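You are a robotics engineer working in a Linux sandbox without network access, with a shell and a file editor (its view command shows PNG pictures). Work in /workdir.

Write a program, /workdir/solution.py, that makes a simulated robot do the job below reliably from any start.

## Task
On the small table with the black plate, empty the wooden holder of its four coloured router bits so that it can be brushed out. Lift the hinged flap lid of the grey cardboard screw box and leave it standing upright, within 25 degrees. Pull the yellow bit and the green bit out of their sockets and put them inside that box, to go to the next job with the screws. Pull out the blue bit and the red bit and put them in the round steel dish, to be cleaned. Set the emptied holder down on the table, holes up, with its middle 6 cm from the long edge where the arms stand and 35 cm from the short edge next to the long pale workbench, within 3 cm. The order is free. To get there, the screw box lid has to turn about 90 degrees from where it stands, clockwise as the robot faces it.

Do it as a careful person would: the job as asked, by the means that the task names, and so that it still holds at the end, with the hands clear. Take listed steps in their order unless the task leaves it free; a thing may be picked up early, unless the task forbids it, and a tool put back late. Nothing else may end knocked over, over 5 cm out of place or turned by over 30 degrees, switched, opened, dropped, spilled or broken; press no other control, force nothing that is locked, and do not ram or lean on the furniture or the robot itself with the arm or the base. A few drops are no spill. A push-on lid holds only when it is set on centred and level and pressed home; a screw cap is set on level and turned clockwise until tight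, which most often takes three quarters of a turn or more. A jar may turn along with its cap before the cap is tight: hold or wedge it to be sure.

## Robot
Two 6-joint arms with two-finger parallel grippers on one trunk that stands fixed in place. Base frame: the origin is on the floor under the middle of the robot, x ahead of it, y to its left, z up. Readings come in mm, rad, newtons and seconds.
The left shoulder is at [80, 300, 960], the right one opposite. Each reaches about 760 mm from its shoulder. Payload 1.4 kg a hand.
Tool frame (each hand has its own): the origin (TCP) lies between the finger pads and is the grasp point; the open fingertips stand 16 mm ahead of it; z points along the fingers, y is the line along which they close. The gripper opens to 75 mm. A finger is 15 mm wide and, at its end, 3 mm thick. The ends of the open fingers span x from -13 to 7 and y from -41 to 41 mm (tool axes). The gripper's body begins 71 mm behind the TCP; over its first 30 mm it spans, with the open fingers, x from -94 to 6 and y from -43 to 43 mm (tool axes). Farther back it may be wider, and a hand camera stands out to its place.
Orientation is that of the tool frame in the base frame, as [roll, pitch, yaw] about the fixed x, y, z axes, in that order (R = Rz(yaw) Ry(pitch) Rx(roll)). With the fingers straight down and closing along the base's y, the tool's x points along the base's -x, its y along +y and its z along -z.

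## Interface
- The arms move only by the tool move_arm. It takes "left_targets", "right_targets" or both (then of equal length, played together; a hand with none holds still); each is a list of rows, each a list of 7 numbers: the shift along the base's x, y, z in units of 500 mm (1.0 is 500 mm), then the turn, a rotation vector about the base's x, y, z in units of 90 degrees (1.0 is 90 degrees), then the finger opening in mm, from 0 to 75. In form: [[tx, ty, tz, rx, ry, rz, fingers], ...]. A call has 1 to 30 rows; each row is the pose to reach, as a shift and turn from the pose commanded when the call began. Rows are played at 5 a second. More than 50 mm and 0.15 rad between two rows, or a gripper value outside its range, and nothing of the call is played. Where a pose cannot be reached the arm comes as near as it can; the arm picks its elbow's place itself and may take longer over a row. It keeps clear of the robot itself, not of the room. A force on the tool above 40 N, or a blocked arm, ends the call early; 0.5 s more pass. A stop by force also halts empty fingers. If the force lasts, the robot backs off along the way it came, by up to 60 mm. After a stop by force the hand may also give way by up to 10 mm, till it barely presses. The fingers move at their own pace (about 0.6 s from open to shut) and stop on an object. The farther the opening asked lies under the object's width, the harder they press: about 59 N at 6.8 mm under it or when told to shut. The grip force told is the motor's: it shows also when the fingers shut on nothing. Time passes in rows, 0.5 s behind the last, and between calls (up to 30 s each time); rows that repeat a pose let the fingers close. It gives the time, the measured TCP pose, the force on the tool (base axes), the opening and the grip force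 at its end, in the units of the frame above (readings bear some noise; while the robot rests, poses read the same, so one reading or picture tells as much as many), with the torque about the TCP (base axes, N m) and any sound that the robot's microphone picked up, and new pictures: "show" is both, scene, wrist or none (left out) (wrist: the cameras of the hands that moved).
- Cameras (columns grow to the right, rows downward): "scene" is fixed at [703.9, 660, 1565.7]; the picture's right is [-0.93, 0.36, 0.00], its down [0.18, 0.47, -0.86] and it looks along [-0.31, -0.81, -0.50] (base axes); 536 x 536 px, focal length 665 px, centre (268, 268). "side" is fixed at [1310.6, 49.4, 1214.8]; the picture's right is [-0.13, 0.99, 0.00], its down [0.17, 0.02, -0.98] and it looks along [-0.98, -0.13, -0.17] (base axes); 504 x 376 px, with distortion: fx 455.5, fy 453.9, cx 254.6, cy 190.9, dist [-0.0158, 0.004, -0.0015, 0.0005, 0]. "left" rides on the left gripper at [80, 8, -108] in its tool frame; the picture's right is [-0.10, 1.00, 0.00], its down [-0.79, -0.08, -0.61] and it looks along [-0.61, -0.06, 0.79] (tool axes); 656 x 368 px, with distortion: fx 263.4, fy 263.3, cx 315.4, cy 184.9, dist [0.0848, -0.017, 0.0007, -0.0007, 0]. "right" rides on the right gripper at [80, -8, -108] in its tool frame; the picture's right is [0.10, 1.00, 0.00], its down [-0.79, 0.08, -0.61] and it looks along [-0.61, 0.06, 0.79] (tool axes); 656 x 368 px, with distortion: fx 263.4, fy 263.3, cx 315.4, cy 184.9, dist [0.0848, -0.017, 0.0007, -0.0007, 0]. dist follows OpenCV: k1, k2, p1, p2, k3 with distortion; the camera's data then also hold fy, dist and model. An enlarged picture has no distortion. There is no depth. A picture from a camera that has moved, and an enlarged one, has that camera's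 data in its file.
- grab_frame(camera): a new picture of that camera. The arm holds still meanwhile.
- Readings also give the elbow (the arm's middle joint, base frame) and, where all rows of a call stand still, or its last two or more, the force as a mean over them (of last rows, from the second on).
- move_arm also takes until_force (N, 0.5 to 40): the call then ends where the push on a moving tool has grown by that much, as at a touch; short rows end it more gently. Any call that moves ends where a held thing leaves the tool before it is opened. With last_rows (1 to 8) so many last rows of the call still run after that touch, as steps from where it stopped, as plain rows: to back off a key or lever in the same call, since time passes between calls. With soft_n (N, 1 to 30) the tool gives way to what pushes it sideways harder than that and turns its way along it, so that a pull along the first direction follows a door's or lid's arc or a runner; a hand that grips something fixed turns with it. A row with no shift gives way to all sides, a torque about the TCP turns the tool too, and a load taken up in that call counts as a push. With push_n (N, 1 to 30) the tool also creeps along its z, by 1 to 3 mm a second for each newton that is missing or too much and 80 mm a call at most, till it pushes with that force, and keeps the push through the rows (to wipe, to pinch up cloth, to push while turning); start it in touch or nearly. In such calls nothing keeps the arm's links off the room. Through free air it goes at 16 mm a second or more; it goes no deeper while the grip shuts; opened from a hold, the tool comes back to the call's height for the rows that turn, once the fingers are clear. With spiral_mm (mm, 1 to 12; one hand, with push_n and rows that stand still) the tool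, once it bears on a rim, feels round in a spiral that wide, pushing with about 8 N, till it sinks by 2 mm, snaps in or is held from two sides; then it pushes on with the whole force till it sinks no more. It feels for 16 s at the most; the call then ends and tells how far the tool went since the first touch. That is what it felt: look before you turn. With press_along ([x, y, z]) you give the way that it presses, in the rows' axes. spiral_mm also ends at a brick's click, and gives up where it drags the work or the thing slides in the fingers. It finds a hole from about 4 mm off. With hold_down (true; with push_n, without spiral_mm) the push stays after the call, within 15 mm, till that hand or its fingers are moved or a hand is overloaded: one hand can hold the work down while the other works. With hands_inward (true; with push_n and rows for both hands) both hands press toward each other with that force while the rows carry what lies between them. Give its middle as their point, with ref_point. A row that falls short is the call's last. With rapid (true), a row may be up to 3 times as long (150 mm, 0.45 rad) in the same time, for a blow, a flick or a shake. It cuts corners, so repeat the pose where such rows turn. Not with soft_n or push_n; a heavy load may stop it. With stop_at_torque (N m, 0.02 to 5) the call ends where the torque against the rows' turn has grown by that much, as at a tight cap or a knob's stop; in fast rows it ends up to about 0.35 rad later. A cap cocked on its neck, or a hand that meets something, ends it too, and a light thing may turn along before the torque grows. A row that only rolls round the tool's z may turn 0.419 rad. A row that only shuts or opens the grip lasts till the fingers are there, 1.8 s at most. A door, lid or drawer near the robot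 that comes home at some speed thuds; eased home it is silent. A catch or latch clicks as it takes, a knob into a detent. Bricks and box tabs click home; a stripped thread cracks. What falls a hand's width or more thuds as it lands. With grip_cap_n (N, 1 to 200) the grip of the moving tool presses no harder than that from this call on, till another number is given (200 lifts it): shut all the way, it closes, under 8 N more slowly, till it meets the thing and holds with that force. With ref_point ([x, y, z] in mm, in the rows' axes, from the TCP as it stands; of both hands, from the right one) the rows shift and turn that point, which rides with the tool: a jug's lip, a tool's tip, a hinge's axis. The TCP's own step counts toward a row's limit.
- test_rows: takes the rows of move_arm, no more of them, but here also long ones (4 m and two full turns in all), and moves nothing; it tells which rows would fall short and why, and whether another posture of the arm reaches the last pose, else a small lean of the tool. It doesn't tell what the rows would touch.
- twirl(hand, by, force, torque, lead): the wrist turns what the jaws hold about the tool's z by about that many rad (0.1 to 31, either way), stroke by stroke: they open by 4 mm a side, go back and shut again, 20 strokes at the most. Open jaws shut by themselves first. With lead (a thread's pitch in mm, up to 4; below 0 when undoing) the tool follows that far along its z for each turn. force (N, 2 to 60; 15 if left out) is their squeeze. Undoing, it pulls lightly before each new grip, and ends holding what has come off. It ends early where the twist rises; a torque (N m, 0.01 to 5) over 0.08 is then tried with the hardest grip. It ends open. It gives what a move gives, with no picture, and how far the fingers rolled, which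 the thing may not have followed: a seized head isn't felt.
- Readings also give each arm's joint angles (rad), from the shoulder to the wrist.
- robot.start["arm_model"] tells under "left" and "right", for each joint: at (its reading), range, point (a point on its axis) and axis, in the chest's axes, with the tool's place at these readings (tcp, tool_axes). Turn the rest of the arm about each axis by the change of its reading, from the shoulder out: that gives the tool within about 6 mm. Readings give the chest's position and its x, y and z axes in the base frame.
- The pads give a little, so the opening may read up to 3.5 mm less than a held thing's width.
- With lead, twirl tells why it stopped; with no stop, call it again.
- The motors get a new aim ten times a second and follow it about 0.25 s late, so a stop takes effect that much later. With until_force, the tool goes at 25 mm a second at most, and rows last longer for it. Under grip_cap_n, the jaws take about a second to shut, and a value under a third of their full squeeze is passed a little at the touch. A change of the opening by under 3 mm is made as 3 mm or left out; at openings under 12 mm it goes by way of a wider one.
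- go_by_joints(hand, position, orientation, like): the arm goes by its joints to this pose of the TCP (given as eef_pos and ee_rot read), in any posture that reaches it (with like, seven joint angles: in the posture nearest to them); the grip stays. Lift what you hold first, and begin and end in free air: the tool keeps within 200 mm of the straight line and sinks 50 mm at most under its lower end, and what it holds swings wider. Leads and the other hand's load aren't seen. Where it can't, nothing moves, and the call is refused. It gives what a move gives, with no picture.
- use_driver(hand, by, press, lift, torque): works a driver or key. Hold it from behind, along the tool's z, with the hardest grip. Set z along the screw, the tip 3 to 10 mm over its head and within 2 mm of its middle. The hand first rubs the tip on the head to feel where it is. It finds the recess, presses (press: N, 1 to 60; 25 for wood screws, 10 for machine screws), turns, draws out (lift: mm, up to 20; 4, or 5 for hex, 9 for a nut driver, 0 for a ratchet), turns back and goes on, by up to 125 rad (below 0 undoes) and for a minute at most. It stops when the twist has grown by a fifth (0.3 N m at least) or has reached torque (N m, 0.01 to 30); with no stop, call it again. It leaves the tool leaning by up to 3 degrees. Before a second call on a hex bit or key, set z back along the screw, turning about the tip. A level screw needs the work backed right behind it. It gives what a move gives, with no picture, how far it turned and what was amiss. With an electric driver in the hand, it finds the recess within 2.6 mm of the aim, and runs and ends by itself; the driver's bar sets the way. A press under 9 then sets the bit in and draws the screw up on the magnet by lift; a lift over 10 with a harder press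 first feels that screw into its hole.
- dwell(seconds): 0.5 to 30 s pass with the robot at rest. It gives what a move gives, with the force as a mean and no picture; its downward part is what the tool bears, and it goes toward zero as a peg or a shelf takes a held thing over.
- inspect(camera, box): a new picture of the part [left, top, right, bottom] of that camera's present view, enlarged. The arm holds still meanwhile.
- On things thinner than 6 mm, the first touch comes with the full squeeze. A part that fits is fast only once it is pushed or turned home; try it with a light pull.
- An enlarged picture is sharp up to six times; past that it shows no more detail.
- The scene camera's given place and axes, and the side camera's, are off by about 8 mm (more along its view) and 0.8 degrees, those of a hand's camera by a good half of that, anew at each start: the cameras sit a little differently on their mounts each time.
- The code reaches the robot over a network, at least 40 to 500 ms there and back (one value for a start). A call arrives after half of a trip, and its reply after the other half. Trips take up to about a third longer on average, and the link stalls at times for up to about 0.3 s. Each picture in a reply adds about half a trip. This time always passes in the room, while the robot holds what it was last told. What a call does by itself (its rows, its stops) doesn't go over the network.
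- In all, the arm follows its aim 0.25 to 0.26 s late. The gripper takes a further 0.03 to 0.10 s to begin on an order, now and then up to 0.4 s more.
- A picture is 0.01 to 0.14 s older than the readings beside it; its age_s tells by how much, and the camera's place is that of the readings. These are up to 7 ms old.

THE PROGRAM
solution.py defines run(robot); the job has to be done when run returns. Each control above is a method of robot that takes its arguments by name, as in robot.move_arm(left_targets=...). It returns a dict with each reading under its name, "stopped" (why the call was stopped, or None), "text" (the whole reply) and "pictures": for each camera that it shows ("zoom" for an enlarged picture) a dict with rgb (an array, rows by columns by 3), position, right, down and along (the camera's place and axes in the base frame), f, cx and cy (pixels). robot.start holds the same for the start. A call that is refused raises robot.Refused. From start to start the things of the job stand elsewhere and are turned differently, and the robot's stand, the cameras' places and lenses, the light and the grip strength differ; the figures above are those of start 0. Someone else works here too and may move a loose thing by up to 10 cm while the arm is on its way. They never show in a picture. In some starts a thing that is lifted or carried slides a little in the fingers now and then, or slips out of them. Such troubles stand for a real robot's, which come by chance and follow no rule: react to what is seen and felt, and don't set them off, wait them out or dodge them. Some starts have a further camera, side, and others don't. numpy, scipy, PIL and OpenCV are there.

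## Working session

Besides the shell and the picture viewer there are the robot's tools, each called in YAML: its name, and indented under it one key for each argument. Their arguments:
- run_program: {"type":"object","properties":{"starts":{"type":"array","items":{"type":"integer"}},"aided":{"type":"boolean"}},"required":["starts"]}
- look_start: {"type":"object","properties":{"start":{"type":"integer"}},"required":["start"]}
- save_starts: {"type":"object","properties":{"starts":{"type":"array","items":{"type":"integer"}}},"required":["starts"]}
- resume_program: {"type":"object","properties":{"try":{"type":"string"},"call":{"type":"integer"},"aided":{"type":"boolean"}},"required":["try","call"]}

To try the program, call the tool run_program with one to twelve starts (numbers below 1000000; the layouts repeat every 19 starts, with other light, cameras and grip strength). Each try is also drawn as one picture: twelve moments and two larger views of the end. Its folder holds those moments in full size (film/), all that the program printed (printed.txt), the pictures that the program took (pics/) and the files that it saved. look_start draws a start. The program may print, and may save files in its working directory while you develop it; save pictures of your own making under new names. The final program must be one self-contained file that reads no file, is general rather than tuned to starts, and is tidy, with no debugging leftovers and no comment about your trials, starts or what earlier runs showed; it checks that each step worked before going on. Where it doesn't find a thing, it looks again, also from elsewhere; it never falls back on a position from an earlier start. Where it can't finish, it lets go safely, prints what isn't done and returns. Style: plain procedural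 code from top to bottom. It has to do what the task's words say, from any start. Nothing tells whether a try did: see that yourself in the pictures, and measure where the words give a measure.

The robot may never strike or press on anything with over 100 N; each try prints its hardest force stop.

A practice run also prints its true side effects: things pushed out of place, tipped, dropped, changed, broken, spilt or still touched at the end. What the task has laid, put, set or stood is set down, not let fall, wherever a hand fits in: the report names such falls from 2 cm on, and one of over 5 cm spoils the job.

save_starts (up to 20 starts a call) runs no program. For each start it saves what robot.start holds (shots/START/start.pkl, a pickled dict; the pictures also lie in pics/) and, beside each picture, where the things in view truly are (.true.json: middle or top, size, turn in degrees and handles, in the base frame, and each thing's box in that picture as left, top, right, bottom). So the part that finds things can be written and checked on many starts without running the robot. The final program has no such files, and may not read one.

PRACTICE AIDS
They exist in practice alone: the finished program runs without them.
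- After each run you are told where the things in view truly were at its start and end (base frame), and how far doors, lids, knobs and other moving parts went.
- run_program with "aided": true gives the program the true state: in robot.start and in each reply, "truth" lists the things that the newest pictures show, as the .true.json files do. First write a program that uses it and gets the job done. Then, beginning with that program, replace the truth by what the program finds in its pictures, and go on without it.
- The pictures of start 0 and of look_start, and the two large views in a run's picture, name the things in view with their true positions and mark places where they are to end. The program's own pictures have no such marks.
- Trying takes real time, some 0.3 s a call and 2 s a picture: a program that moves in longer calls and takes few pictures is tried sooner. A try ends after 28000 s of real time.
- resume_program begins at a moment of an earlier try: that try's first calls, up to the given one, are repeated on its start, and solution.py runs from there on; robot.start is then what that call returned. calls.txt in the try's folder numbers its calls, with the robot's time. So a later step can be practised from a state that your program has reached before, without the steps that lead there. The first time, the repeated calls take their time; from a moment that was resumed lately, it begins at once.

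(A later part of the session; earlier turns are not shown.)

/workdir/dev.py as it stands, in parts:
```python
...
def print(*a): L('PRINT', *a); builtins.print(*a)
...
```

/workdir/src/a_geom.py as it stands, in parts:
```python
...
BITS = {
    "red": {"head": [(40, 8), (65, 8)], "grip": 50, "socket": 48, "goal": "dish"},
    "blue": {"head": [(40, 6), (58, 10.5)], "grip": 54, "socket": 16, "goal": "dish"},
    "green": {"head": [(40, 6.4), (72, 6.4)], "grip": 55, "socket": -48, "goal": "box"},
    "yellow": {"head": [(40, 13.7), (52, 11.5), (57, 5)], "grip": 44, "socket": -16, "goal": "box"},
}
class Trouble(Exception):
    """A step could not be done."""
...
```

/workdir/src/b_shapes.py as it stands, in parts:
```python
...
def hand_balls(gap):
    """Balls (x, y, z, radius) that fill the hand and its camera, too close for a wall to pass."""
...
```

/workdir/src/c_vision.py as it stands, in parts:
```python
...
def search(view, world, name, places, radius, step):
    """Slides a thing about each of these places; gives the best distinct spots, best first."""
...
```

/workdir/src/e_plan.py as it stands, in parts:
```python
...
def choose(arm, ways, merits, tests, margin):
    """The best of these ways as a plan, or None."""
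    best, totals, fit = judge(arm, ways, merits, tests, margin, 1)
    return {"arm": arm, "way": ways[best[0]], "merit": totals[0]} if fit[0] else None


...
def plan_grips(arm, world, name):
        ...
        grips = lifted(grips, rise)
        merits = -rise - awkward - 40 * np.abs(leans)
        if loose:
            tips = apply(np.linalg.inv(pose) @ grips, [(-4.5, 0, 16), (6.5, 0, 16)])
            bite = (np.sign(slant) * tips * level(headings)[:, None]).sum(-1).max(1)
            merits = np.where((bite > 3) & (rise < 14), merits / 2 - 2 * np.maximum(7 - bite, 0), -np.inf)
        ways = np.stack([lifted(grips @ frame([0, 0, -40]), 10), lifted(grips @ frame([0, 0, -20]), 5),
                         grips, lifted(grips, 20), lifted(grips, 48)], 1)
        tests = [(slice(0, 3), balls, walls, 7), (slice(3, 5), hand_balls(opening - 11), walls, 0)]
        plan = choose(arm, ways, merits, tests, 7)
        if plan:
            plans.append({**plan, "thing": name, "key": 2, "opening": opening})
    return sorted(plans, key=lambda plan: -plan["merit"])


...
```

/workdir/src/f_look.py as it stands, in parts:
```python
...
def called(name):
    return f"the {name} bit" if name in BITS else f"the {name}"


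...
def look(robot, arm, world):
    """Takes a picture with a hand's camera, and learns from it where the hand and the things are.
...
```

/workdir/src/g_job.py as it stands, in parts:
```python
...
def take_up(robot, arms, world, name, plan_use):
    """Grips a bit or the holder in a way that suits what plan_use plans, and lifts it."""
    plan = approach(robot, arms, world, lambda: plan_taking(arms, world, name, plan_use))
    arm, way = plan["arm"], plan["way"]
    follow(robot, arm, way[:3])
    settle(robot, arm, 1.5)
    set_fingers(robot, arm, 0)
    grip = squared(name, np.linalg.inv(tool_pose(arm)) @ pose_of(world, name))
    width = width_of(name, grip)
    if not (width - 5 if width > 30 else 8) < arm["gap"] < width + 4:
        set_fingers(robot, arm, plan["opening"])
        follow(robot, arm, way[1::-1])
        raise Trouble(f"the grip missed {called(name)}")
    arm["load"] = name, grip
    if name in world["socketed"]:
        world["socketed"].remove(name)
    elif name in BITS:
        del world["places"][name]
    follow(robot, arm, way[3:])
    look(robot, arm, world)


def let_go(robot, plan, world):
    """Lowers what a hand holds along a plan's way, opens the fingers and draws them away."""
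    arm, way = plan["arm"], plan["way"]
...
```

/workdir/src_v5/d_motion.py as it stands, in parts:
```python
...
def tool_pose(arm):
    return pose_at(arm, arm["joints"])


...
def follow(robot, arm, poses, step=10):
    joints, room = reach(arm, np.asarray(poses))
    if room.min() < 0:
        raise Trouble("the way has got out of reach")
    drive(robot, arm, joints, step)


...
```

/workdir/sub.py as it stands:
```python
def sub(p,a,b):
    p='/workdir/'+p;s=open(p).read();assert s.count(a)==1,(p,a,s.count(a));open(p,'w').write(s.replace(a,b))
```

```bash
cd /workdir && cat src/c_vision.py; cat t20.py; cat ev.py; cat lg.sh
```

```text
# ---------------------------------------------------------------- matching shapes to pictures

DIRECTIONS = 12
COLOURS = ("black", "pale", "grey", "wood", "ink", *BITS)


def camera_pose(picture):
    pose = frame(picture["position"])
    axes = np.column_stack([picture[key] for key in ("right", "down", "along")])
    pose[:3, :3] = Rotation.from_matrix(axes).as_matrix()
    return pose


def make_view(picture, pose):
    """A picture freed of distortion, as brightness and two colour differences on a log scale."""
    rgb, seen = picture["rgb"], np.ones(picture["rgb"].shape[:2], np.uint8)
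    middle = np.array([picture["cx"], picture["cy"]]) - 0.5
    if picture.get("dist") is not None:
        lens = np.array([[picture["f"], 0, middle[0]], [0, picture["f"], middle[1]], [0, 0, 1]])
        true_lens = lens.copy()
        true_lens[1, 1] = picture.get("fy", picture["f"])
        maps = cv2.initUndistortRectifyMap(true_lens, np.asarray(picture["dist"], float), None, lens,
                                           seen.shape[::-1], cv2.CV_32FC1)
        rgb = cv2.remap(rgb, *maps, cv2.INTER_CUBIC, borderMode=cv2.BORDER_REPLICATE)
        seen = cv2.remap(seen, *maps, cv2.INTER_NEAREST)
    red, green, blue = np.moveaxis(np.log(rgb.astype(np.float32) + 12), -1, 0)
    image = np.dstack([(red + green + blue) / 3, red - green, green - blue])
    seen = cv2.erode(seen, np.ones((7, 7), np.uint8), borderValue=0) > 0
    return {"image": image, "seen": seen, "pose": pose, "f": picture["f"], "middle": middle,
            "maps": {}, "white": np.array([np.percentile(image[..., 0], 80), 0.09, 0.06])}


def project(view, points, pose=None):
    local = apply(np.linalg.inv(view["pose"] if pose is None else pose), points)
    return view["middle"] + view["f"] * local[..., :2] / np.maximum(local[..., 2:], 1e-3)


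def silhouette(view, solids):
    covered = np.zeros(view["seen"].shape, np.uint8)
    for corners, _ in solids:
        pixels = project(view, corners).clip(-9999, 9999).round().astype(np.int32)
        cv2.fillConvexPoly(covered, cv2.convexHull(pixels), 1)
    return covered


def mask_out(view, solids):
    """Leaves out the part of the picture that these solids cover."""
    view["seen"] &= cv2.dilate(silhouette(view, solids), np.ones((7, 7), np.uint8)) == 0
    view["maps"] = {}


def in_picture(view, points):
    height, width = view["seen"].shape
    column, row = np.clip(project(view, points), 0, [width - 1, height - 1]).round().astype(int).T
    return view["seen"][row, column]


def visible(view, points, solids):
    result = in_picture(view, points)
    result[result] = ~hidden(points[result], view["pose"][:3, 3], solids)
    return result


def sample(image, pixels):
    pixels = pixels.astype(np.float32)
    return cv2.remap(image, pixels[..., 0], pixels[..., 1], cv2.INTER_LINEAR,
                     borderMode=cv2.BORDER_REPLICATE)


def balance(view, world):
    """Takes the bare table top as the measure of the picture's brightness and colour cast."""
    spots = grid(np.linspace(20, 430, 16), np.linspace(20, 680, 25), [0])
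    offsets = np.abs(spots[:, :2] - [240, 350])
    spots = spots[((offsets[:, 0] > 140) | (offsets[:, 1] > 170)) & (np.abs(offsets[:, 1] - 220) > 25)]
    spots = spots[visible(view, spots, obstacles(world))]
    if len(spots) > 5:
        view["white"] = np.median(sample(view["image"], project(view, spots)[None])[0], axis=0)
        view["maps"] = {}


def ramp(value, start, end):
    return np.clip((value - start) / (end - start), 0, 1)


def colour_maps(image, white):
    """How well each pixel goes with each colour, from 0 to 1."""
    light, warm, lime = np.moveaxis(image - white.astype(np.float32), -1, 0)
    plain = ramp(np.hypot(warm, lime), 0.35, 0.2)
    return {"black": ramp(light, -0.5, -1.0),
            "pale": ramp(light, -0.7, -0.3) * plain,
            "grey": ramp(light, -1.5, -1.0) * plain * ramp(warm, 0.1, 0.03),
            "wood": ramp(lime, 0.07, 0.16) * ramp(lime, 0.7, 0.5) * ramp(warm, -0.03, 0.04) * ramp(warm, 0.45, 0.3),
            "red": ramp(warm, 0.25, 0.5) * ramp(lime - 0.5 * warm, 0.05, -0.08),
            "ink": ramp(-warm - lime, 0.2, 0.42) * ramp(lime, -0.04, -0.15),
            "blue": ramp(-warm - lime, 0.36, 0.56) * ramp(lime, -0.12, -0.24),
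            "green": ramp(warm, -0.1, -0.3) * ramp(lime, 0.05, 0.2),
            "yellow": ramp(lime, 0.45, 0.75) * ramp(warm - 0.5 * lime, 0.1, 0.0)}


def evidence_maps(view, shrink):
    """Maps of edges by direction and of colours, for the picture shrunk by this factor."""
    if shrink not in view["maps"]:
        image = cv2.resize(view["image"], None, fx=1 / shrink, fy=1 / shrink, interpolation=cv2.INTER_AREA)
        seen = cv2.resize(view["seen"].astype(np.float32), image.shape[1::-1], interpolation=cv2.INTER_AREA)
        smooth = cv2.GaussianBlur(image, (0, 0), 0.7) * np.float32([1, 1.5, 1.5])
        across, down = (cv2.Sobel(smooth, cv2.CV_32F, *order) / 8 for order in ((1, 0), (0, 1)))
        strength = (across ** 2 + down ** 2).sum(-1) + 0.035 ** 2
        cosine, sine = (across ** 2 - down ** 2).sum(-1) / strength, 2 * (across * down).sum(-1) / strength
        doubled = np.arange(DIRECTIONS, dtype=np.float32) * np.float32(2 * np.pi / DIRECTIONS)
        edges = [np.cos(angle) * cosine + np.sin(angle) * sine for angle in doubled]
        colours = colour_maps(image, view["white"])
        maps = [np.maximum(edge, 0) ** 2 - 0.25 * edge ** 2 * (edge < 0) for edge in edges]
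        maps += [colours[name] for name in COLOURS]
        view["maps"][shrink] = np.stack([np.pad(cv2.GaussianBlur(each * seen, (0, 0), 0.8), 1) for each in maps])
    return view["maps"][shrink]


def edges_of(part, pose, eye):
    """A part's edges in its own frame, with the outline that its round faces show to the eye."""
    edges, eye = [SHAPES[part]["edges"]], apply(np.linalg.inv(pose), eye)
    for profile in SHAPES[part]["profiles"]:
        for (low, inner), (high, outer) in zip(profile, profile[1:]):
            reach = (inner + (eye[2] - low) * (outer - inner) / (high - low)) / np.hypot(*eye[:2])
            if abs(reach) < 0.95:
                bearings = np.arctan2(eye[1], eye[0]) + np.array([-1, 1]) * np.arccos(reach)
                edges.append(strokes([[inner * way + low * UP, outer * way + high * UP]
                                      for way in level(bearings)], 3))
    return np.concatenate(edges)


def normals_of(view, edges):
    along = unit(project(view, edges[:, :3] + 0.1 * edges[:, 3:]) - project(view, edges[:, :3]))
    return np.column_stack([-along[:, 1], along[:, 0]])


def edge_channels(view, edges):
    across, down = normals_of(view, edges).T
    return np.round(np.arctan2(down, across) * DIRECTIONS / np.pi).astype(np.int32) % DIRECTIONS


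def carried(pose, edges):
    return np.hstack([apply(pose, edges[:, :3]), edges[:, 3:] @ pose[:3, :3].T])


def uncrowded(view, points):
    """Weights that let edge points count only once where they lie in line with the eye."""
    pixels = project(view, points)
    spacing = 5 * view["f"] / np.linalg.norm(points - view["pose"][:3, 3], axis=1)
    return 1 / np.maximum(1 - (cdist(pixels, pixels) / spacing) ** 2, 0).sum(0)


def template(view, pieces, solids):
    """The visible edge points and coloured spots of some parts: places, map numbers, weights."""
    eye = view["pose"][:3, 3]
    edges = np.concatenate([carried(pose, edges_of(part, pose, eye)) for part, pose in pieces])
    points, channels, weights = [edges[:, :3]], [edge_channels(view, edges)], [np.ones(len(edges))]
    for part, pose in pieces:
        for colour, spots in SHAPES[part]["patches"].items():
            points.append(apply(pose, spots))
            channels.append(np.full(len(spots), DIRECTIONS + COLOURS.index(colour)))
            weights.append(np.full(len(spots), 4.0 if colour in BITS else 2.0))
    points, channels, weights = map(np.concatenate, (points, channels, weights))
    keep = visible(view, points, solids)
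    on_edges = keep & (channels < DIRECTIONS)
    weights[on_edges] = uncrowded(view, points[on_edges])
    return points[keep], channels[keep].astype(np.int32), weights[keep].astype(np.float32)


def scores(view, pattern, cameras, shrink):
    """How well a template goes with the picture, for each of many camera poses."""
    points, channels, weights = pattern
    maps = evidence_maps(view, shrink)
    height, width = maps.shape[1:]
    lens = np.diag([view["f"] / shrink, view["f"] / shrink, 1.0])
    lens[:2, 2] = (view["middle"] + 0.5) / shrink + 1
    lenses = (lens @ np.linalg.inv(cameras)[:, :3]).astype(np.float32)
    points = np.vstack([points.T, np.ones(len(points))]).astype(np.float32)
    result = []
    for batch in np.array_split(lenses, len(lenses) // 400 + 1):
        depth = np.maximum(batch[:, 2] @ points, 1)
        column = np.clip(batch[:, 0] @ points / depth, 0, width - 1).astype(np.int32)
        row = np.clip(batch[:, 1] @ points / depth, 0, height - 1).astype(np.int32)
        result.append(maps.take((channels * height + row) * width + column) @ weights)
    return np.concatenate(result) / (weights.sum() + 20)


def colour_overlap(view, colour, pose):
    """How well a bit's head in this pose covers the patch of its colour, from 0 to 1."""
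    shank, head = moved(pose, SHAPES[colour]["solids"])
    expected = silhouette(view, [head]) * view["seen"]
    if apply(np.linalg.inv(pose), view["pose"][:3, 3])[2] < BITS[colour]["head"][0][0]:
        expected *= 1 - silhouette(view, [shank])
    around = silhouette(view, [block(*np.add.outer(head[0].mean(0), [-25, 25]))])
    shown = evidence_maps(view, 1)[DIRECTIONS + COLOURS.index(colour), 1:-1, 1:-1] * around
    return (shown * expected).sum() / max(np.maximum(shown, expected).sum(), 1)


def nearest_edges(view, pixels, normals, reach):
    """For each pixel, how far along its normal the likeliest edge lies, and how strong it is."""
    steps = np.arange(-reach - 1.5, reach + 1.6, 0.5)
    line = pixels[:, None] + steps[:, None] * normals[:, None]
    aside = normals[:, None, ::-1] * [1, -1]
    profile = sum(sample(view["image"], line + k * aside) for k in (-1, 0, 1)) / 3 * [1, 1.3, 1.3]
    slope = np.linalg.norm(profile[:, 4:] + profile[:, 3:-1] - profile[:, 1:-3] - profile[:, :-4], axis=-1) / 3
    before, here, after = slope[:, :-2], slope[:, 1:-1], slope[:, 2:]
    offsets = steps[3:-3] + 0.25 * (before - after) / np.minimum(before - 2 * here + after, -1e-6)
    strength = here ** 2 / (here ** 2 + 0.04 ** 2) * ((here >= before) & (here > after))
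    merit = strength * here ** 0.3 * np.exp(-(steps[3:-3] / reach) ** 2)
    best = np.arange(len(pixels)), merit.argmax(1)
    return np.where(strength[best] > 0, offsets[best], 0), strength[best]


def adjust(view, state, spread, model, reaches):
    """Changes some numbers, each known to within its spread, till edges lie on the picture's.

    model(state) picks the edge points to be used and gives a function from the numbers to the
    points' pixels, and the edges' normals there. Returns the numbers, and for each point how
    well it found an edge.
    """
    prior, state, spread = np.array(state, float), np.array(state, float), np.array(spread, float)
    for reach in reaches:
        pixels_at, normals = model(state)
        if len(normals) < 5:
            return state, np.zeros(len(normals))
        pixels = pixels_at(state)
        offsets, strength = nearest_edges(view, pixels, normals, reach)
        slopes = np.column_stack([((pixels_at(state + 0.01 * step) - pixels) * normals).sum(1) / 0.01
                                  for step in np.diag(spread)])
        change, tolerance = np.zeros(len(state)), 0.6 + reach / 6
        for _ in range(5):
            weights = strength / (1 + ((offsets - slopes @ change) / tolerance) ** 2) ** 2 / (2 * tolerance) ** 2
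            change = np.linalg.solve((slopes.T * weights) @ slopes + np.eye(len(state)),
                                     (slopes.T * weights) @ offsets + (prior - state) / spread)
        state += change * spread
    return state, strength * np.exp(-((offsets - slopes @ change) / 1.5) ** 2)


def refine(view, world, camera_spread, spreads, reaches=(5, 4, 3, 2, 2)):
    """Fits the camera's pose and the places of the things named in spreads to the picture.

    Returns those places and, for the table, the lid and each thing of which enough is in view,
    how well it matches (from 0 to 1) and on how many edge points.
    """
    names, start = ["table"] + list(world["places"]), view["pose"]
    ends = np.cumsum([6] + [len(world["places"][name]) for name in spreads])
    used = {}

    def unpack(state):
        places = {name: state[begin:end] for name, begin, end in zip(spreads, ends, ends[1:])}
        return start @ frame(state[:3], state[3:6]), {**world, "places": {**world["places"], **places}}

    def model(state):
        view["pose"], now = unpack(state)
        pieces = [piece for name in names for piece in parts(now, name)]
        local = [edges_of(part, pose, view["pose"][:3, 3]) for part, pose in pieces]
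        edges = np.concatenate([carried(pose, each) for (_, pose), each in zip(pieces, local)])
        keep = visible(view, edges[:, :3], obstacles(now))
        used["parts"] = np.repeat([part for part, _ in pieces], [len(each) for each in local])[keep]
        used["points"] = edges[keep, :3]

        def pixels_at(trial):
            camera, then = unpack(trial)
            poses = [pose for name in names for _, pose in parts(then, name)]
            points = np.concatenate([apply(pose, each[:, :3]) for pose, each in zip(poses, local)])
            return project(view, points[keep], camera)

        return pixels_at, normals_of(view, edges[keep])

    state = np.concatenate([np.zeros(6)] + [world["places"][name] for name in spreads])
    state, found = adjust(view, state, np.concatenate([np.repeat(camera_spread, 3), *spreads.values()]),
                          model, reaches)
    view["pose"], now = unpack(state)
    matches, groups = {}, {name: parts(now, name) for name in names}
    if "box" in groups:
        groups["lid"] = groups["box"][1:]
    for name, pieces in groups.items():
        own = np.isin(used["parts"], [part for part, _ in pieces])
        weights = uncrowded(view, used["points"][own])
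        if weights.sum() >= (10 if name in BITS else 20):
            pattern = template(view, pieces, obstacles(now))
            shrink = 1 if view["f"] < 1.2 * np.linalg.norm(pattern[0].mean(0) - view["pose"][:3, 3]) else 2
            agreement = scores(view, pattern, view["pose"][None], shrink)[0]
            matches[name] = (np.average(found[own], weights=weights) + agreement) / 2, weights.sum()
    return {name: now["places"][name] for name in spreads}, matches


def aim(view, world, shift, turn, shrinks):
    """Searches around the camera's pose for the one from which the known things look as pictured."""
    start = view["pose"]
    pieces = [piece for name in ["table", *world["places"]] for piece in parts(world, name)]
    pattern = template(view, pieces, obstacles(world))
    spread = np.repeat([shift, turn], 3)
    trials = RANDOM.normal(size=(5000, 6))
    for shrink in shrinks:
        merit = scores(view, pattern, start @ frame(*np.split(trials * spread, 2, 1)), shrink)
        best = trials[np.argsort(0.002 * (trials ** 2).sum(1) - merit)[:40]]
        trials = RANDOM.multivariate_normal(np.zeros(6), 0.6 * np.cov(best.T) + 1e-4 * np.eye(6), 1200)
        trials = np.vstack([best, trials + best[RANDOM.integers(0, 15, 1200)]])
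    view["pose"] = start @ frame(*np.split(best[:5].mean(0) * spread, 2))


def search_table(view):
    """The table's frame in the frame that the view's pose is given in, to within a few cm."""
    best_merit, best, centre = -1, None, np.array([*TABLE / 2, 0])
    shifts = grid(np.arange(-200, 201, 10), np.arange(-300, 301, 10), [0])
    for height, heading in grid(np.arange(800, 961, 40), np.arange(-0.3, 0.31, 0.05)):
        table = placed(frame(turn=heading * UP), centre, np.array([600, 0, height]))
        merit = scores(view, template(view, [("table", table)], []), shifted(view["pose"], -shifts), 4)
        if merit.max() > best_merit:
            best_merit, best = merit.max(), shifted(table, shifts[merit.argmax()])
    return best


def search(view, world, name, places, radius, step):
    """Slides a thing about each of these places; gives the best distinct spots, best first."""
    found = []
    shifts = grid(*[np.arange(-radius, radius + 1, step)] * 2, [0])
    cameras = shifted(view["pose"], -shifts)
    for place in places:
        pieces = parts(world, name, place)
        solids = [body for part, pose in pieces for body in moved(pose, SHAPES[part]["solids"])]
        blur = step * view["f"] / np.linalg.norm(view["pose"][:3, 3] - [place[0], place[1], 0])
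        merit = scores(view, template(view, pieces, solids), cameras, 1 if blur < 3 else 2 if blur < 6 else 4)
        found.append((merit.max(), place + np.pad(shifts[merit.argmax(), :2], (0, len(place) - 2))))
    distinct = []
    for merit, place in sorted(found, key=lambda each: -each[0]):
        if all(np.hypot(*(place - other)[:2]) > 25 or np.cos(place - other)[2:].min() < 0.95 for other in distinct):
            distinct.append(place)
    return distinct[:4]


def find_mount(picture, arm):
    """Where a hand's camera sits in the tool's frame, from how it sees the fingers."""
    given = np.linalg.inv(forward(arm["hand"], arm["joints"])[0]) @ camera_pose(picture)
    view, edges = make_view(picture, given), finger_edges(arm["gap"])
    shifts = grid(np.arange(-10, 10.1), np.arange(-10, 10.1), np.arange(-24, 24.1, 1.5))
    pattern = edges[:, :3], edge_channels(view, edges), np.ones(len(edges), np.float32)
    merit = scores(view, pattern, given @ frame(shifts), 1) - 0.003 * ((shifts / [2.7, 2.7, 6.5]) ** 2).sum(1)

    def mount(shift):
        return given @ frame(shifts[merit.argmax()] + shift)

    def model(_):
        return lambda shift: project(view, edges[:, :3], mount(shift)), normals_of(view, edges)

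    shift, found = adjust(view, np.zeros(3), [3, 3, 5], model, (3, 2, 2))
    return mount(shift), found.mean()


def find_grip(view, name, grip):
    """Where a held thing has slid or swung to between the pads; the view is in the tool's frame."""
    changes = grid(np.arange(-3, 28), np.arange(-8, 9, 2), np.arange(-0.6, 0.61, 0.05))
    ways = np.array([-grip[:3, 2], np.cross(grip[:3, 2], [0, 1, 0])])
    slides = frame(turn=np.outer(changes[:, 2], [0, 1, 0])) @ frame(changes[:, :2] @ ways)
    pattern = template(view, [(name, grip)], moved(grip, SHAPES[name]["solids"]))
    merit = sum(scores(view, pattern, np.linalg.inv(slides) @ view["pose"], shrink) for shrink in (2, 4)) / 2
    return slides[np.argmax(merit - np.abs(changes) @ [0.004, 0.015, 0.4])] @ grip
exec(open('t6.py').read().split("if __name__")[0])
def d(p):
    if not p: return 'NONE'
    return '%s%.0f/%.2f'%(p['arm']['hand'][0],p['merit'],reach(p['arm'],p['way'])[0][:,2].min())
def chain(arms,w,n,use):
    g=plan_taking(arms,w,n,use)
    if not g: return n[0]+' NONE',None
    grip=squared(n,np.linalg.inv(g["way"][2])@pose_of(w,n));p=use(g['arm'],w,n,grip)
    t=n[0]+' '+d(g)+' s%.0f>'%np.degrees(np.arccos(-grip[2,2]))+d(p)[1:]
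    if p and n in BITS and use is plan_put: t+=' f%.0f'%(apply(p['way'][3]@grip,38*UP)[2]-9-(15 if BITS[n]['goal']=='box' else 4))+' t%.0f'%np.degrees(np.arccos((p['way'][3]@grip)[2,2]))
    return t,p
def whole(w,arms):
    out=[];P=w['places']
    for n in ('red','blue','green','yellow','holder'):
        if n=='green':
            p=plan_finger_push(arms[0],w) or plan_finger_push(arms[1],w);out.append('LID '+d(p))
            if not p or p['merit']<-18: out.append('SHANK '+chain(arms,w,'green',plan_shank_push)[0])
            P['box'][3]=1.6
        out.append(chain(arms,w,n,plan_put)[0])
        if n in BITS: w['socketed'].remove(n)
    return ' | '.join(out)
if __name__=='__main__':
  for s in map(int,sys.argv[1:]):
    w,arms=setup(s);t0=time.time();print(s,whole(w,arms),'%.0fs'%(time.time()-t0),flush=True)
"""Events of runs: prints, doubts, slides and jumps of box, dish and holder."""
import sys,re,glob,numpy as np
for d in sorted(glob.glob('runs/%s_start*'%sys.argv[1]),key=lambda d:int(d.split('start')[1])):
    out=[];last={};loaded=False
    for l in open(d+'/log.txt'):
        m=re.match(r'\s*([\d.]+) #(\d+)\s+(.*)',l)
        if not m:
            out.append(l.strip());continue
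        n,t=m[2],re.sub(r'\s+',' ',m[3])
        if t.startswith('truth'):
            k=t.split()[1];p=np.array(re.search(r'\[(.*?)\]',t)[1].split(),float)
            if k in('box','dish','holder') and k in last and 3<np.linalg.norm(p-last[k]) and (k!='holder' or max(p[2],last[k][2])<17): out.append('#%s %s moved %s'%(n,k,(p-last[k]).round()))
            last[k]=p
        elif t.startswith('PRINT') and 'all done' not in t: out.append('#%s %s'%(n,t[6:110]))
        elif t.startswith('find_grip'):
            v=np.array(re.search(r'\[(.*?)\]',t)[1].split(),float)
            if np.linalg.norm(v)>5: out.append('#%s %s'%(n,t))
        elif t.startswith('look') and 'FAILED' in t: out.append('#%s lookFAIL'%n)
        elif t.startswith('look') and '?' in t and int(n)>13: out.append('#%s %s'%(n,re.search(r'\?\S+',t)[0]))
        elif t.startswith('find_in') and int(n)>8: out.append('#%s %s'%(n,' '.join(t.split()[:4])))
    print(d[5:],'; '.join(out)[:int(sys.argv[2]) if len(sys.argv)>2 else 700])
#!/bin/bash
# usage: lg.sh rundir [width]  -> log without motion and truth lines
grep -v -E '^\s*[0-9.]+ #[0-9]+ +(follow|settle|set_fingers|travel|truth|!! None)' runs/$1/log.txt | sed -E 's/ dish \[.*//; s/ +/ /g; s/surprise//; s/look right at/L/; s/look left at/LL/' | cut -c1-${2:-200}
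```

```bash
cd /workdir && cat > t43.py <<'EOF'
import re,glob,numpy as np
rows=[]
for d in sorted(glob.glob('runs/01[3-9]_start*')):
    L=[re.sub(r'\s+',' ',l.strip()) for l in open(d+'/log.txt')]
    L=[l for l in L if re.search(r'#\d+ (follow|set_fingers|settle|travel) ',l)]
    for a,b in zip(L,L[1:]):
        if 'set_fingers' in a and ' follow ' in b:
            g=float(re.search(r'gap ([\d.]+)',a)[1]); g2=float(re.search(r'gap ([\d.]+)',b)[1])
            pa=np.array(re.search(r'\[(.*?)\]',a)[1].split(),float);pb=np.array(re.search(r'\[(.*?)\]',b)[1].split(),float)
            e=np.array(re.search(r'err \[(.*?)\]',b)[1].split(),float)
            ea=np.array(re.search(r'err \[(.*?)\]',a)[1].split(),float)
            F=np.array(re.search(r'F \[(.*?)\]',b)[1].replace(',',' ').split(),float)
            rows.append((d[5:],g,g2,e[2],np.linalg.norm(e),ea[2],F[2]))
import collections
for nm,lo,hi in(('green',11,12.5),('red',14,16),('blue',18,20),('yellow',25.8,27),('holder',42,45)):
    R=[r for r in rows if lo<r[1]<hi]
    z=np.array([r[3] for r in R]);print(nm,len(R),np.percentile(z,[0,5,50,95,100]).round(1),'Fz',np.percentile([r[6] for r in R],[0,5,50,95,100]).round(1))
for r in sorted(rows,key=lambda r:r[3])[:12]:print(r)
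EOF
python t43.py
```

```text
green 45 [-4.7 -2.2 -0.8  1.4  3.4] Fz [-6.1 -6.  -3.6 -1.9  1.2]
red 43 [-6.9 -6.1 -2.1  1.6  2.7] Fz [-5.1 -4.6 -3.3 -1.   0.9]
blue 42 [-3.5 -2.9 -1.2  1.2  2.3] Fz [-6.1 -5.4 -3.4  0.7  2.7]
yellow 46 [-7.  -3.5 -1.2  0.3  1.2] Fz [-5.8 -5.4 -3.5 -2.3 -0.6]
holder 44 [-11.9  -8.3  -2.4   0.2   2. ] Fz [-5.5 -4.8 -3.4 -1.8  0.5]
('019_start2', 13.3, 12.7, np.float64(-22.9), np.float64(24.584751371531095), np.float64(1.4), np.float64(-5.8))
('017_start5', 43.8, 43.8, np.float64(-11.9), np.float64(12.70196835140129), np.float64(11.6), np.float64(-4.6))
('018_start3', 43.5, 43.0, np.float64(-10.9), np.float64(12.017487258158422), np.float64(1.1), np.float64(-2.9))
('018_start13', 43.5, 43.5, np.float64(-8.6), np.float64(9.443516294262428), np.float64(0.3), np.float64(-2.6))
('017_start5', 26.4, 26.4, np.float64(-7.0), np.float64(7.130918594402828), np.float64(0.4), np.float64(-1.9))
('017_start8', 14.8, 14.8, np.float64(-6.9), np.float64(7.275987905432499), np.float64(-1.5), np.float64(-4.6))
('015_start51', 14.8, 14.6, np.float64(-6.5), np.float64(6.928924880528003), np.float64(-1.5), np.float64(-3.6))
('018_start3', 43.5, 43.5, np.float64(-6.4), np.float64(7.679192665899197), np.float64(1.9), np.float64(-3.4))
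('017_start16', 14.6, 14.6, np.float64(-6.1), np.float64(6.103277807866851), np.float64(0.2), np.float64(-3.2))
('017_start13', 15.0, 15.0, np.float64(-6.0), np.float64(6.267375846396959), np.float64(0.0), np.float64(-3.8))
('015_start41', 43.7, 43.7, np.float64(-5.9), np.float64(5.927056605094978), np.float64(1.4), np.float64(-4.2))
('016_start7', 43.5, 43.5, np.float64(-5.4), np.float64(6.3103090257134005), np.float64(0.2), np.float64(-3.9))
```

```bash
cd /workdir && nproc && cat t6.py | head -40; cat t42.py
```

```text
2
exec(open('tv.py').read())
def desc(p):
    if p is None: return 'NONE'
    arm=p['arm'];q=reach(arm,p['way'][p['key']])[0];return '%s m%.0f p%.0f s%.0f r%.0f'%(arm['hand'][0],p['merit'],180-np.degrees(q[1:4].sum()),np.degrees(q[4])-90,np.degrees(q[5]))
def setup(s):
    st,T=start(s);O,P=true_places(T)
    w={'places':P,'socketed':list(BITS),'unsure':set()};arms=[{'hand':h,'base':frame(O),'offsets':np.zeros(6)} for h in('right','left')]
    for a,o in zip(arms,arms[::-1]):
        a['neighbour']=moved(shifted(pose_at(o,np.delete(st[o['hand']+'_joint angles'],2)),[-50,0,70]),[block((-140,110),(-65,65),(-260,20))])
    return w,arms
if __name__=='__main__':
  for s in map(int,sys.argv[1:]):
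    w,arms=setup(s);P=w['places'];out=[]
    for n in ('red','blue','lid','green','yellow'):
        if n=='lid':
            p=plan_lid(arms[0],w,1.64);out.append('LID '+desc(p));P['box'][3]=1.6
        else:
            g=plan_carry(arms,w,n)
            out.append(n[0]+' '+(desc(g)[:5]+' > '+desc(plan_put(g['arm'],w,n,np.linalg.inv(g['way'][2])@pose_of(w,n))) if g else 'NONE'))
            w['socketed'].remove(n)
    print(s,' | '.join(out),flush=True)
"""Reachability of bits that have rolled against a wall."""
import sys
SRC=sys.argv[3] if len(sys.argv)>3 else 'src'
exec(open('t6.py').read().split("if __name__")[0].replace('from tv import *',open('tv.py').read().replace("'src/*.py'","SRC+'/*.py'")))
rng=np.random.default_rng(int(sys.argv[1]));res=[]
for k in range(int(sys.argv[2])):
    s=rng.integers(19);w,arms=setup(s);P=w['places'];n=rng.choice(list(BITS))
    order=['red','blue','green','yellow'];w['socketed']=order[order.index(n)+1:]
    if BITS[n]['goal']=='box': P['box'][3]=1.6
    while True:
        a=P['holder'][:2]+[0,BITS[n]['socket']];b=P[BITS[n]['goal']][:2]
        xy=a+rng.random()*(b-a)+rng.normal(0,45,2);rp=[x for x in resting_poses(n) if x[1]<1.6];h,t=rp[rng.integers(len(rp))]
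        place=np.array([*xy,rng.uniform(0,6.3),h,t]);pose=parts(w,n,place)[0][1];B=load_balls(n,pose)
        g=distances(B[:,:3],B[:,3],obstacles(w),50);gap=g.min()
        if 0.5<gap<5 and g[:36].min()<12 and g[-30:].min()<12 and ground(w,B[:,:3]).max()==0 and xy.min()>30: break
    P[n]=place;p=plan_taking(arms,w,n,plan_put);p2=p
    near=min(('box','dish','holder'),key=lambda o:distances(B[:,:3],B[:,3],obstacles(without(w,{*P}-{o})),50).min())
    if not p:
        P['holder']=np.array([60,350,0]);w['socketed']=[];p2=plan_taking(arms,w,n,plan_put)
    res.append((bool(p),bool(p2)))
    print(s,n[0],near[0],p2 and ('%.0f/%.0f'%(p2['merit'],p2['opening'])+'*'*(not p)),end='; ',flush=True)
print(np.mean(res,0))
```

```bash
cd /workdir && grep -n -B8 -A6 'gap 43.8' runs/017_start5/log.txt | grep -v truth | sed -E 's/ +/ /g' | cut -c1-170 | head -40; (python t20.py 0 1 2 3 4 5 6 7 8 9 > /tmp/t20a_old.txt & python t20.py 10 11 12 13 14 15 16 17 18 > /tmp/t20b_old.txt; wait); cat /tmp/t20a_old.txt /tmp/t20b_old.txt
```

```text
388- 444.1 #249 look left at [104.7 172.6 64.7] surprise [0.6 1.6 1. ] [ 0.1 -0. -0.2] bhlt 0.64: t0.69/63 h0.63/80 b0.64/165 l0.64/43 dish [-1. -0.6 0. ] holder [ 1.9 0.
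389- 444.1 #249 approach left holder -26.0 p42 s-13 r-34
391- 446.6 #250 follow left [120.6 146.6 27.3] err [ 0.7 -0.1 0.3] gap 68.1 F [-5.4, 5.7, -0.9]
392- 446.6 #250 settle left [120.6 146.6 27.3] err [ 0.7 -0.1 0.3] gap 68.1 F [-5.4, 5.7, -0.9]
396: 448.3 #251 set_fingers left [126.8 140.2 38.6] err [ 6.9 -6.5 11.6] gap 43.8 F [0.9, -0.5, 2.9]
399: 450.1 #252 follow left [117.6 150.5 63.1] err [ -2.3 3.8 -11.9] gap 43.8 F [-2.1, 1.7, -4.6]
401- 450.1 #253 look left at [115.3 149.3 61.8] surprise [-2.3 -1.2 -1.3] [ 0.2 0.2 -0.2] blt 0.61: t0.64/43 b0.62/171 l0.65/45 dish [-1. -0.6 0. ] holder [-0.1 -1.4 -2.7
403: 453.3 #254 travel left [ 62.8 369.6 75.2] err [ 1.9 1.8 -2.7] gap 43.8 F [3.6, 0.1, 1.9]
404- 453.3 #255 look left at [ 63.6 368.6 77.2] surprise [ 0.8 -1. 2. ] [ 0.3 -0.1 0. ] bdlt ?yellow 0.59: t0.64/64 d0.60/34 b0.62/153 y0.29/20 l0.73/35 || 0.52: t0.51/87
406- 456.6 #256 travel left [-27.1 190.9 138.1] err [ 0.1 -0.6 0.9] gap 43.2 F [5.9, -4.6, 1.0]
408- 456.6 #257 find_grip holder [-3.6 0. 1.9] [-0. 0. -0.]
409- 456.6 #257 look left at [-25.9 192.7 138.1] surprise [1.1 1.8 0. ] [ 0. -0.3 -0.2] blt ?yellow 0.63: t0.69/59 b0.62/205 l0.70/54 dish [-0.4 -0.7 0. ] holder [145.9 -
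0 r r-3/1.39 s65>-4/1.00 f16 t60 | b r-2/1.26 s55>-5/0.98 f17 t58 | LID r-1/1.50 | g r-1/1.11 s25>-5/0.98 f16 t60 | y r-4/2.09 s55>-7/1.01 f19 t55 | h r-1/1.19 s20>-1/1.23 13s
1 r r-3/1.39 s65>-4/1.00 f15 t61 | b r-2/1.26 s55>-5/0.99 f16 t60 | LID r-8/0.92 | g r-1/1.11 s25>-15/0.93 f23 t44 | y r-3/1.06 s15>-19/0.95 f30 t57 | h r-1/1.19 s20>-1/1.23 13s
2 r r-2/1.01 s45>-10/0.95 f22 t48 | b r-2/1.37 s45>-10/0.95 f22 t47 | LID r-1/1.28 | g r-1/1.05 s25>-4/1.52 f16 t59 | y r-4/1.92 s55>-5/0.99 f17 t58 | h r-1/1.03 s30>-2/0.94 14s
3 r r-2/1.01 s45>-9/0.92 f19 t53 | b r-2/1.37 s45>-10/0.97 f21 t49 | LID NONE | SHANK g r-2/1.60 s65>-10/0.96 | g r-1/1.05 s25>-15/1.20 f26 t35 | y r-5/1.16 s25>-15/1.09 f27 t32 | h r-8/1.53 s50>0/1.36 29s
4 r r-2/1.01 s45>-10/0.95 f21 t49 | b r-1/1.14 s35>-11/0.94 f24 t43 | LID r-1/1.34 | g r-1/1.05 s25>-4/1.36 f16 t60 | y r-4/1.92 s55>-6/0.96 f18 t61 | h r-1/1.03 s30>-2/0.94 13s
5 r l-2/1.50 s65>-4/1.06 f15 t61 | b r-2/0.94 s25>-11/1.13 f24 t42 | LID r-0/1.74 | g r-1/1.05 s25>-4/1.75 f16 t60 | y r-4/1.92 s55>-5/1.14 f16 t59 | h r-1/1.03 s30>-2/0.94 12s
6 r r-2/1.01 s45>-7/1.01 f19 t53 | b r-2/1.19 s55>-6/0.99 f17 t57 | LID r-2/1.59 | g r-1/1.05 s25>-4/1.72 f16 t61 | y r-4/1.92 s55>-4/1.02 f16 t61 | h r-1/1.03 s30>-2/0.94 10s
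7 r r-2/1.01 s45>-9/0.93 f20 t53 | b r-1/1.14 s35>-10/0.92 f21 t50 | LID r-1/1.22 | g r-2/1.60 s65>-4/0.98 f16 t60 | y r-4/1.92 s55>-10/0.99 f21 t49 | h r-1/1.37 s40>-2/1.01 14s
8 r l-2/1.50 s65>-4/1.00 f16 t60 | b r-2/0.94 s25>-11/1.05 f24 t42 | LID r-4/0.88 | g r-1/1.05 s25>-7/0.98 f19 t55 | y r-4/1.92 s55>-13/0.97 f25 t37 | h r-1/1.03 s30>-2/0.94 15s
9 r r-3/1.18 s65>-4/1.05 f15 t61 | b r-2/1.06 s55>-5/1.01 f17 t58 | LID r-2/0.91 | g r-1/0.99 s35>-4/1.03 f16 t61 | y r-5/1.04 s25>-12/0.93 f22 t53 | h r-6/1.09 s20>-2/1.03 11s
10 r r-1/0.98 s25>-9/1.00 f21 t48 | b r-2/1.26 s55>-9/0.93 f20 t52 | LID r-0/1.26 | g r-1/1.19 s35>-4/1.00 f16 t59 | y r-3/1.06 s15>-9/1.13 f21 t49 | h r-1/1.19 s20>-1/1.23 15s
11 r l-2/1.50 s65>-4/1.00 f16 t61 | b r-2/0.94 s25>-11/1.10 f23 t43 | LID r-0/1.30 | g r-2/1.18 s45>-4/1.03 f16 t60 | y r-4/1.92 s55>-8/0.99 f20 t53 | h r-1/1.03 s30>-2/0.94 13s
12 r r-2/1.01 s45>-11/0.95 f22 t50 | b r-1/1.14 s35>-11/0.98 f24 t43 | LID r-0/1.47 | g r-1/1.22 s35>-4/1.63 f16 t60 | y r-4/1.92 s55>-5/1.03 f17 t59 | h r-1/1.03 s30>-2/0.94 12s
13 r r-2/1.01 s45>-11/0.91 f21 t51 | b r-2/1.19 s55>-12/0.93 f23 t44 | LID r-2/1.03 | g r-2/1.60 s65>-6/0.99 f17 t57 | y r-4/1.92 s55>-11/0.98 f22 t47 | h r-1/1.03 s30>-2/0.94 14s
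14 r r-2/1.01 s45>-10/0.93 f20 t51 | b r-2/0.94 s25>-11/1.13 f24 t42 | LID l-36/0.76 | SHANK g r-2/1.45 s55>-4/0.99 | g r-2/1.18 s45>-16/0.99 f29 t23 | y r-5/1.16 s25>-16/1.01 f28 t28 | h r-1/1.03 s30>-2/0.94 24s
15 r r-2/1.01 s45>-7/0.98 f19 t54 | b r-2/1.19 s55>-6/1.00 f17 t57 | LID NONE | SHANK g r-2/1.60 s65>-11/0.97 | g r-1/1.05 s25>-15/0.95 f26 t36 | y r-6/1.45 s35>-18/0.93 f28 t28 | h r-1/1.03 s30>-2/0.94 33s
16 r l-2/1.58 s65>-3/1.04 f13 t66 | b r-2/0.94 s25>-11/1.07 f24 t42 | LID r-1/1.24 | g r-1/1.05 s25>-5/1.01 f16 t59 | y r-4/1.92 s55>-7/0.98 f19 t53 | h r-1/1.03 s30>-2/0.94 15s
17 r r-2/1.01 s45>-14/0.97 f26 t36 | b r-2/0.94 s25>-11/1.12 f24 t42 | LID r-0/1.90 | g r-1/1.05 s25>-4/1.90 f16 t60 | y r-4/1.92 s55>-6/1.45 f18 t58 | h r-1/1.03 s30>-2/0.94 12s
18 r l-2/1.50 s65>-6/0.93 f16 t60 | b r-2/0.94 s25>-13/0.92 f25 t43 | LID r-1/1.25 | g r-1/1.05 s25>-4/1.12 f16 t60 | y r-4/1.92 s55>-7/0.96 f19 t55 | h r-1/1.03 s30>-2/0.94 14s
```

```bash
cd /workdir && python - <<'EOF'
from sub import sub
sub('src/e_plan.py','''        tests = [(slice(0, 3), balls, walls, 7), (slice(3, 5), hand_balls(opening - 11), walls, 0)]
        plan = choose(arm, ways, merits, tests, 7)
''','''        shut = np.vstack([hand_balls(opening - 11)] + [hand_balls(12)] * loose)
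        tests = [(slice(0, 3), balls, walls, 7), (slice(2, 5), shut, walls, 7)]
        plan = choose(arm, ways, merits, tests, 7)
''')
sub('src/g_job.py','''    follow(robot, arm, way[3:])
    look(robot, arm, world)
''','''    follow(robot, arm, way[3:])
    if name in BITS and tool_pose(arm)[2, 3] < way[-1, 2, 3] - 14:
        let_go(robot, {**plan, "way": way[:1:-1]}, world)
        raise Trouble(f"something heavy comes along with {called(name)}")
    look(robot, arm, world)
''')
EOF
(python t20.py 0 1 2 3 4 5 6 7 8 9 > /tmp/t20a.txt & python t20.py 10 11 12 13 14 15 16 17 18 > /tmp/t20b.txt; wait); diff <(cat /tmp/t20a_old.txt /tmp/t20b_old.txt | sed -E 's/ [0-9]+s$//') <(cat /tmp/t20a.txt /tmp/t20b.txt | sed -E 's/ [0-9]+s$//') | cut -c1-250 | head -30
```

```text
1,19c1,19
< 0 r r-3/1.39 s65>-4/1.00 f16 t60 | b r-2/1.26 s55>-5/0.98 f17 t58 | LID r-1/1.50 | g r-1/1.11 s25>-5/0.98 f16 t60 | y r-4/2.09 s55>-7/1.01 f19 t55 | h r-1/1.19 s20>-1/1.23
< 1 r r-3/1.39 s65>-4/1.00 f15 t61 | b r-2/1.26 s55>-5/0.99 f16 t60 | LID r-8/0.92 | g r-1/1.11 s25>-15/0.93 f23 t44 | y r-3/1.06 s15>-19/0.95 f30 t57 | h r-1/1.19 s20>-1/1.23
< 2 r r-2/1.01 s45>-10/0.95 f22 t48 | b r-2/1.37 s45>-10/0.95 f22 t47 | LID r-1/1.28 | g r-1/1.05 s25>-4/1.52 f16 t59 | y r-4/1.92 s55>-5/0.99 f17 t58 | h r-1/1.03 s30>-2/0.94
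< 3 r r-2/1.01 s45>-9/0.92 f19 t53 | b r-2/1.37 s45>-10/0.97 f21 t49 | LID NONE | SHANK g r-2/1.60 s65>-10/0.96 | g r-1/1.05 s25>-15/1.20 f26 t35 | y r-5/1.16 s25>-15/1.09 f27 t32 | h r-8/1.53 s50>0/1.36
< 4 r r-2/1.01 s45>-10/0.95 f21 t49 | b r-1/1.14 s35>-11/0.94 f24 t43 | LID r-1/1.34 | g r-1/1.05 s25>-4/1.36 f16 t60 | y r-4/1.92 s55>-6/0.96 f18 t61 | h r-1/1.03 s30>-2/0.94
< 5 r l-2/1.50 s65>-4/1.06 f15 t61 | b r-2/0.94 s25>-11/1.13 f24 t42 | LID r-0/1.74 | g r-1/1.05 s25>-4/1.75 f16 t60 | y r-4/1.92 s55>-5/1.14 f16 t59 | h r-1/1.03 s30>-2/0.94
< 6 r r-2/1.01 s45>-7/1.01 f19 t53 | b r-2/1.19 s55>-6/0.99 f17 t57 | LID r-2/1.59 | g r-1/1.05 s25>-4/1.72 f16 t61 | y r-4/1.92 s55>-4/1.02 f16 t61 | h r-1/1.03 s30>-2/0.94
< 7 r r-2/1.01 s45>-9/0.93 f20 t53 | b r-1/1.14 s35>-10/0.92 f21 t50 | LID r-1/1.22 | g r-2/1.60 s65>-4/0.98 f16 t60 | y r-4/1.92 s55>-10/0.99 f21 t49 | h r-1/1.37 s40>-2/1.01
< 8 r l-2/1.50 s65>-4/1.00 f16 t60 | b r-2/0.94 s25>-11/1.05 f24 t42 | LID r-4/0.88 | g r-1/1.05 s25>-7/0.98 f19 t55 | y r-4/1.92 s55>-13/0.97 f25 t37 | h r-1/1.03 s30>-2/0.94
< 9 r r-3/1.18 s65>-4/1.05 f15 t61 | b r-2/1.06 s55>-5/1.01 f17 t58 | LID r-2/0.91 | g r-1/0.99 s35>-4/1.03 f16 t61 | y r-5/1.04 s25>-12/0.93 f22 t53 | h r-6/1.09 s20>-2/1.03
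< 10 r r-1/0.98 s25>-9/1.00 f21 t48 | b r-2/1.26 s55>-9/0.93 f20 t52 | LID r-0/1.26 | g r-1/1.19 s35>-4/1.00 f16 t59 | y r-3/1.06 s15>-9/1.13 f21 t49 | h r-1/1.19 s20>-1/1.23
< 11 r l-2/1.50 s65>-4/1.00 f16 t61 | b r-2/0.94 s25>-11/1.10 f23 t43 | LID r-0/1.30 | g r-2/1.18 s45>-4/1.03 f16 t60 | y r-4/1.92 s55>-8/0.99 f20 t53 | h r-1/1.03 s30>-2/0.94
< 12 r r-2/1.01 s45>-11/0.95 f22 t50 | b r-1/1.14 s35>-11/0.98 f24 t43 | LID r-0/1.47 | g r-1/1.22 s35>-4/1.63 f16 t60 | y r-4/1.92 s55>-5/1.03 f17 t59 | h r-1/1.03 s30>-2/0.94
< 13 r r-2/1.01 s45>-11/0.91 f21 t51 | b r-2/1.19 s55>-12/0.93 f23 t44 | LID r-2/1.03 | g r-2/1.60 s65>-6/0.99 f17 t57 | y r-4/1.92 s55>-11/0.98 f22 t47 | h r-1/1.03 s30>-2/0.94
< 14 r r-2/1.01 s45>-10/0.93 f20 t51 | b r-2/0.94 s25>-11/1.13 f24 t42 | LID l-36/0.76 | SHANK g r-2/1.45 s55>-4/0.99 | g r-2/1.18 s45>-16/0.99 f29 t23 | y r-5/1.16 s25>-16/1.01 f28 t28 | h r-1/1.03 s30>-2/0.94
< 15 r r-2/1.01 s45>-7/0.98 f19 t54 | b r-2/1.19 s55>-6/1.00 f17 t57 | LID NONE | SHANK g r-2/1.60 s65>-11/0.97 | g r-1/1.05 s25>-15/0.95 f26 t36 | y r-6/1.45 s35>-18/0.93 f28 t28 | h r-1/1.03 s30>-2/0.94
< 16 r l-2/1.58 s65>-3/1.04 f13 t66 | b r-2/0.94 s25>-11/1.07 f24 t42 | LID r-1/1.24 | g r-1/1.05 s25>-5/1.01 f16 t59 | y r-4/1.92 s55>-7/0.98 f19 t53 | h r-1/1.03 s30>-2/0.94
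< 17 r r-2/1.01 s45>-14/0.97 f26 t36 | b r-2/0.94 s25>-11/1.12 f24 t42 | LID r-0/1.90 | g r-1/1.05 s25>-4/1.90 f16 t60 | y r-4/1.92 s55>-6/1.45 f18 t58 | h r-1/1.03 s30>-2/0.94
< 18 r l-2/1.50 s65>-6/0.93 f16 t60 | b r-2/0.94 s25>-13/0.92 f25 t43 | LID r-1/1.25 | g r-1/1.05 s25>-4/1.12 f16 t60 | y r-4/1.92 s55>-7/0.96 f19 t55 | h r-1/1.03 s30>-2/0.94
---
> 0 r r-3/1.39 s65>-4/0.98 f15 t61 | b r-2/1.26 s55>-5/0.98 f17 t58 | LID r-1/1.50 | g r-1/1.11 s25>-5/0.98 f16 t60 | y r-4/2.09 s55>-7/1.01 f19 t55 | h r-1/1.19 s20>-1/1.23
> 1 r r-3/1.39 s65>-4/1.00 f14 t63 | b r-2/1.26 s55>-5/0.99 f16 t60 | LID r-8/0.92 | g r-1/1.11 s25>-15/0.93 f23 t44 | y r-3/1.06 s15>-19/0.95 f30 t57 | h r-1/1.19 s20>-1/1.23
> 2 r l-2/1.50 s65>-4/0.99 f16 t61 | b r-2/1.19 s55>-10/0.90 f19 t53 | LID r-1/1.27 | g r-1/1.05 s25>-4/1.53 f16 t60 | y r-4/1.92 s55>-5/1.04 f17 t59 | h r-1/1.03 s30>-2/0.94
> 3 r l-2/1.34 s55>-4/1.00 f14 t64 | b r-1/1.14 s35>-11/0.94 f24 t43 | LID NONE | SHANK g r-2/1.60 s65>-10/0.94 | g r-1/1.05 s25>-16/1.06 f28 t30 | y r-5/1.16 s25>-18/0.97 f30 t26 | h r-8/1.53 s50>0/1.36
> 4 r r-6/1.19 s65>-9/0.90 f19 t54 | b r-2/0.94 s25>-11/1.17 f24 t42 | LID r-1/1.32 | g r-1/1.05 s25>-4/1.40 f16 t60 | y r-4/1.92 s55>-6/0.97 f18 t60 | h r-1/1.03 s30>-2/0.94
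> 5 r l-2/1.50 s65>-4/1.02 f15 t61 | b r-2/0.94 s25>-11/1.14 f24 t42 | LID r-0/1.73 | g r-1/1.05 s25>-4/1.74 f16 t60 | y r-4/1.92 s55>-5/1.23 f17 t58 | h r-1/1.03 s30>-2/0.94
> 6 r r-6/1.19 s65>-5/0.97 f16 t59 | b r-2/1.19 s55>-6/0.99 f17 t57 | LID r-3/1.48 | g r-1/1.05 s25>-4/1.70 f16 t60 | y r-4/1.92 s55>-4/1.09 f16 t60 | h r-1/1.03 s30>-2/0.94
> 7 r l-2/1.58 s65>-4/1.03 f15 t63 | b r-1/1.14 s35>-11/0.94 f22 t48 | LID r-1/1.19 | g r-2/1.45 s55>-5/0.98 f16 t60 | y r-4/1.92 s55>-10/0.95 f21 t48 | h r-1/1.37 s40>-2/1.01
> 8 r l-2/1.50 s65>-4/1.00 f16 t61 | b r-2/0.94 s25>-11/1.05 f24 t42 | LID r-4/0.89 | g r-1/1.05 s25>-7/0.98 f19 t55 | y r-4/1.92 s55>-13/0.94 f26 t37 | h r-1/1.03 s30>-2/0.94
```

```bash
cd /workdir && (timeout 550 python t42.py 1 20 > /tmp/t42a.txt & timeout 550 python t42.py 2 20 > /tmp/t42b.txt; wait); cat /tmp/t42a.txt /tmp/t42b.txt
```

```text
8 g h -8/27*; 1 b h -18/27; 7 y h -10/42; 9 b h -28/27; 16 b h -4/36*; 18 g h -14/27; 17 r d -16/27; 15 y b None; 1 y b None; 8 r d None; 6 r d None; 9 r h -23/27; 17 g h -8/27*; 8 b d None; 11 b b None; 9 g h -46/75; 10 b h -18/27; 2 g b -8/28; 15 r h -27/31; 2 b h -7/27*; [0.5 0.7]
15 b h -28/36; 5 b h -8/27*; 1 b h -3/36*; 11 y b -6/27; 10 r h -7/27*; 8 g b -14/27; 18 g b -10/27*; 4 g b -7/28*; 13 g b None; 16 y b None; 7 r b -7/31*; 5 g h -8/27; 0 y h -36/27; 9 r h -7/31*; 9 y b -16/42; 12 y h -2/42*; 18 y b -22/27; 15 g b None; 3 y h -8/42; 1 r d None; [0.4 0.8]
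```

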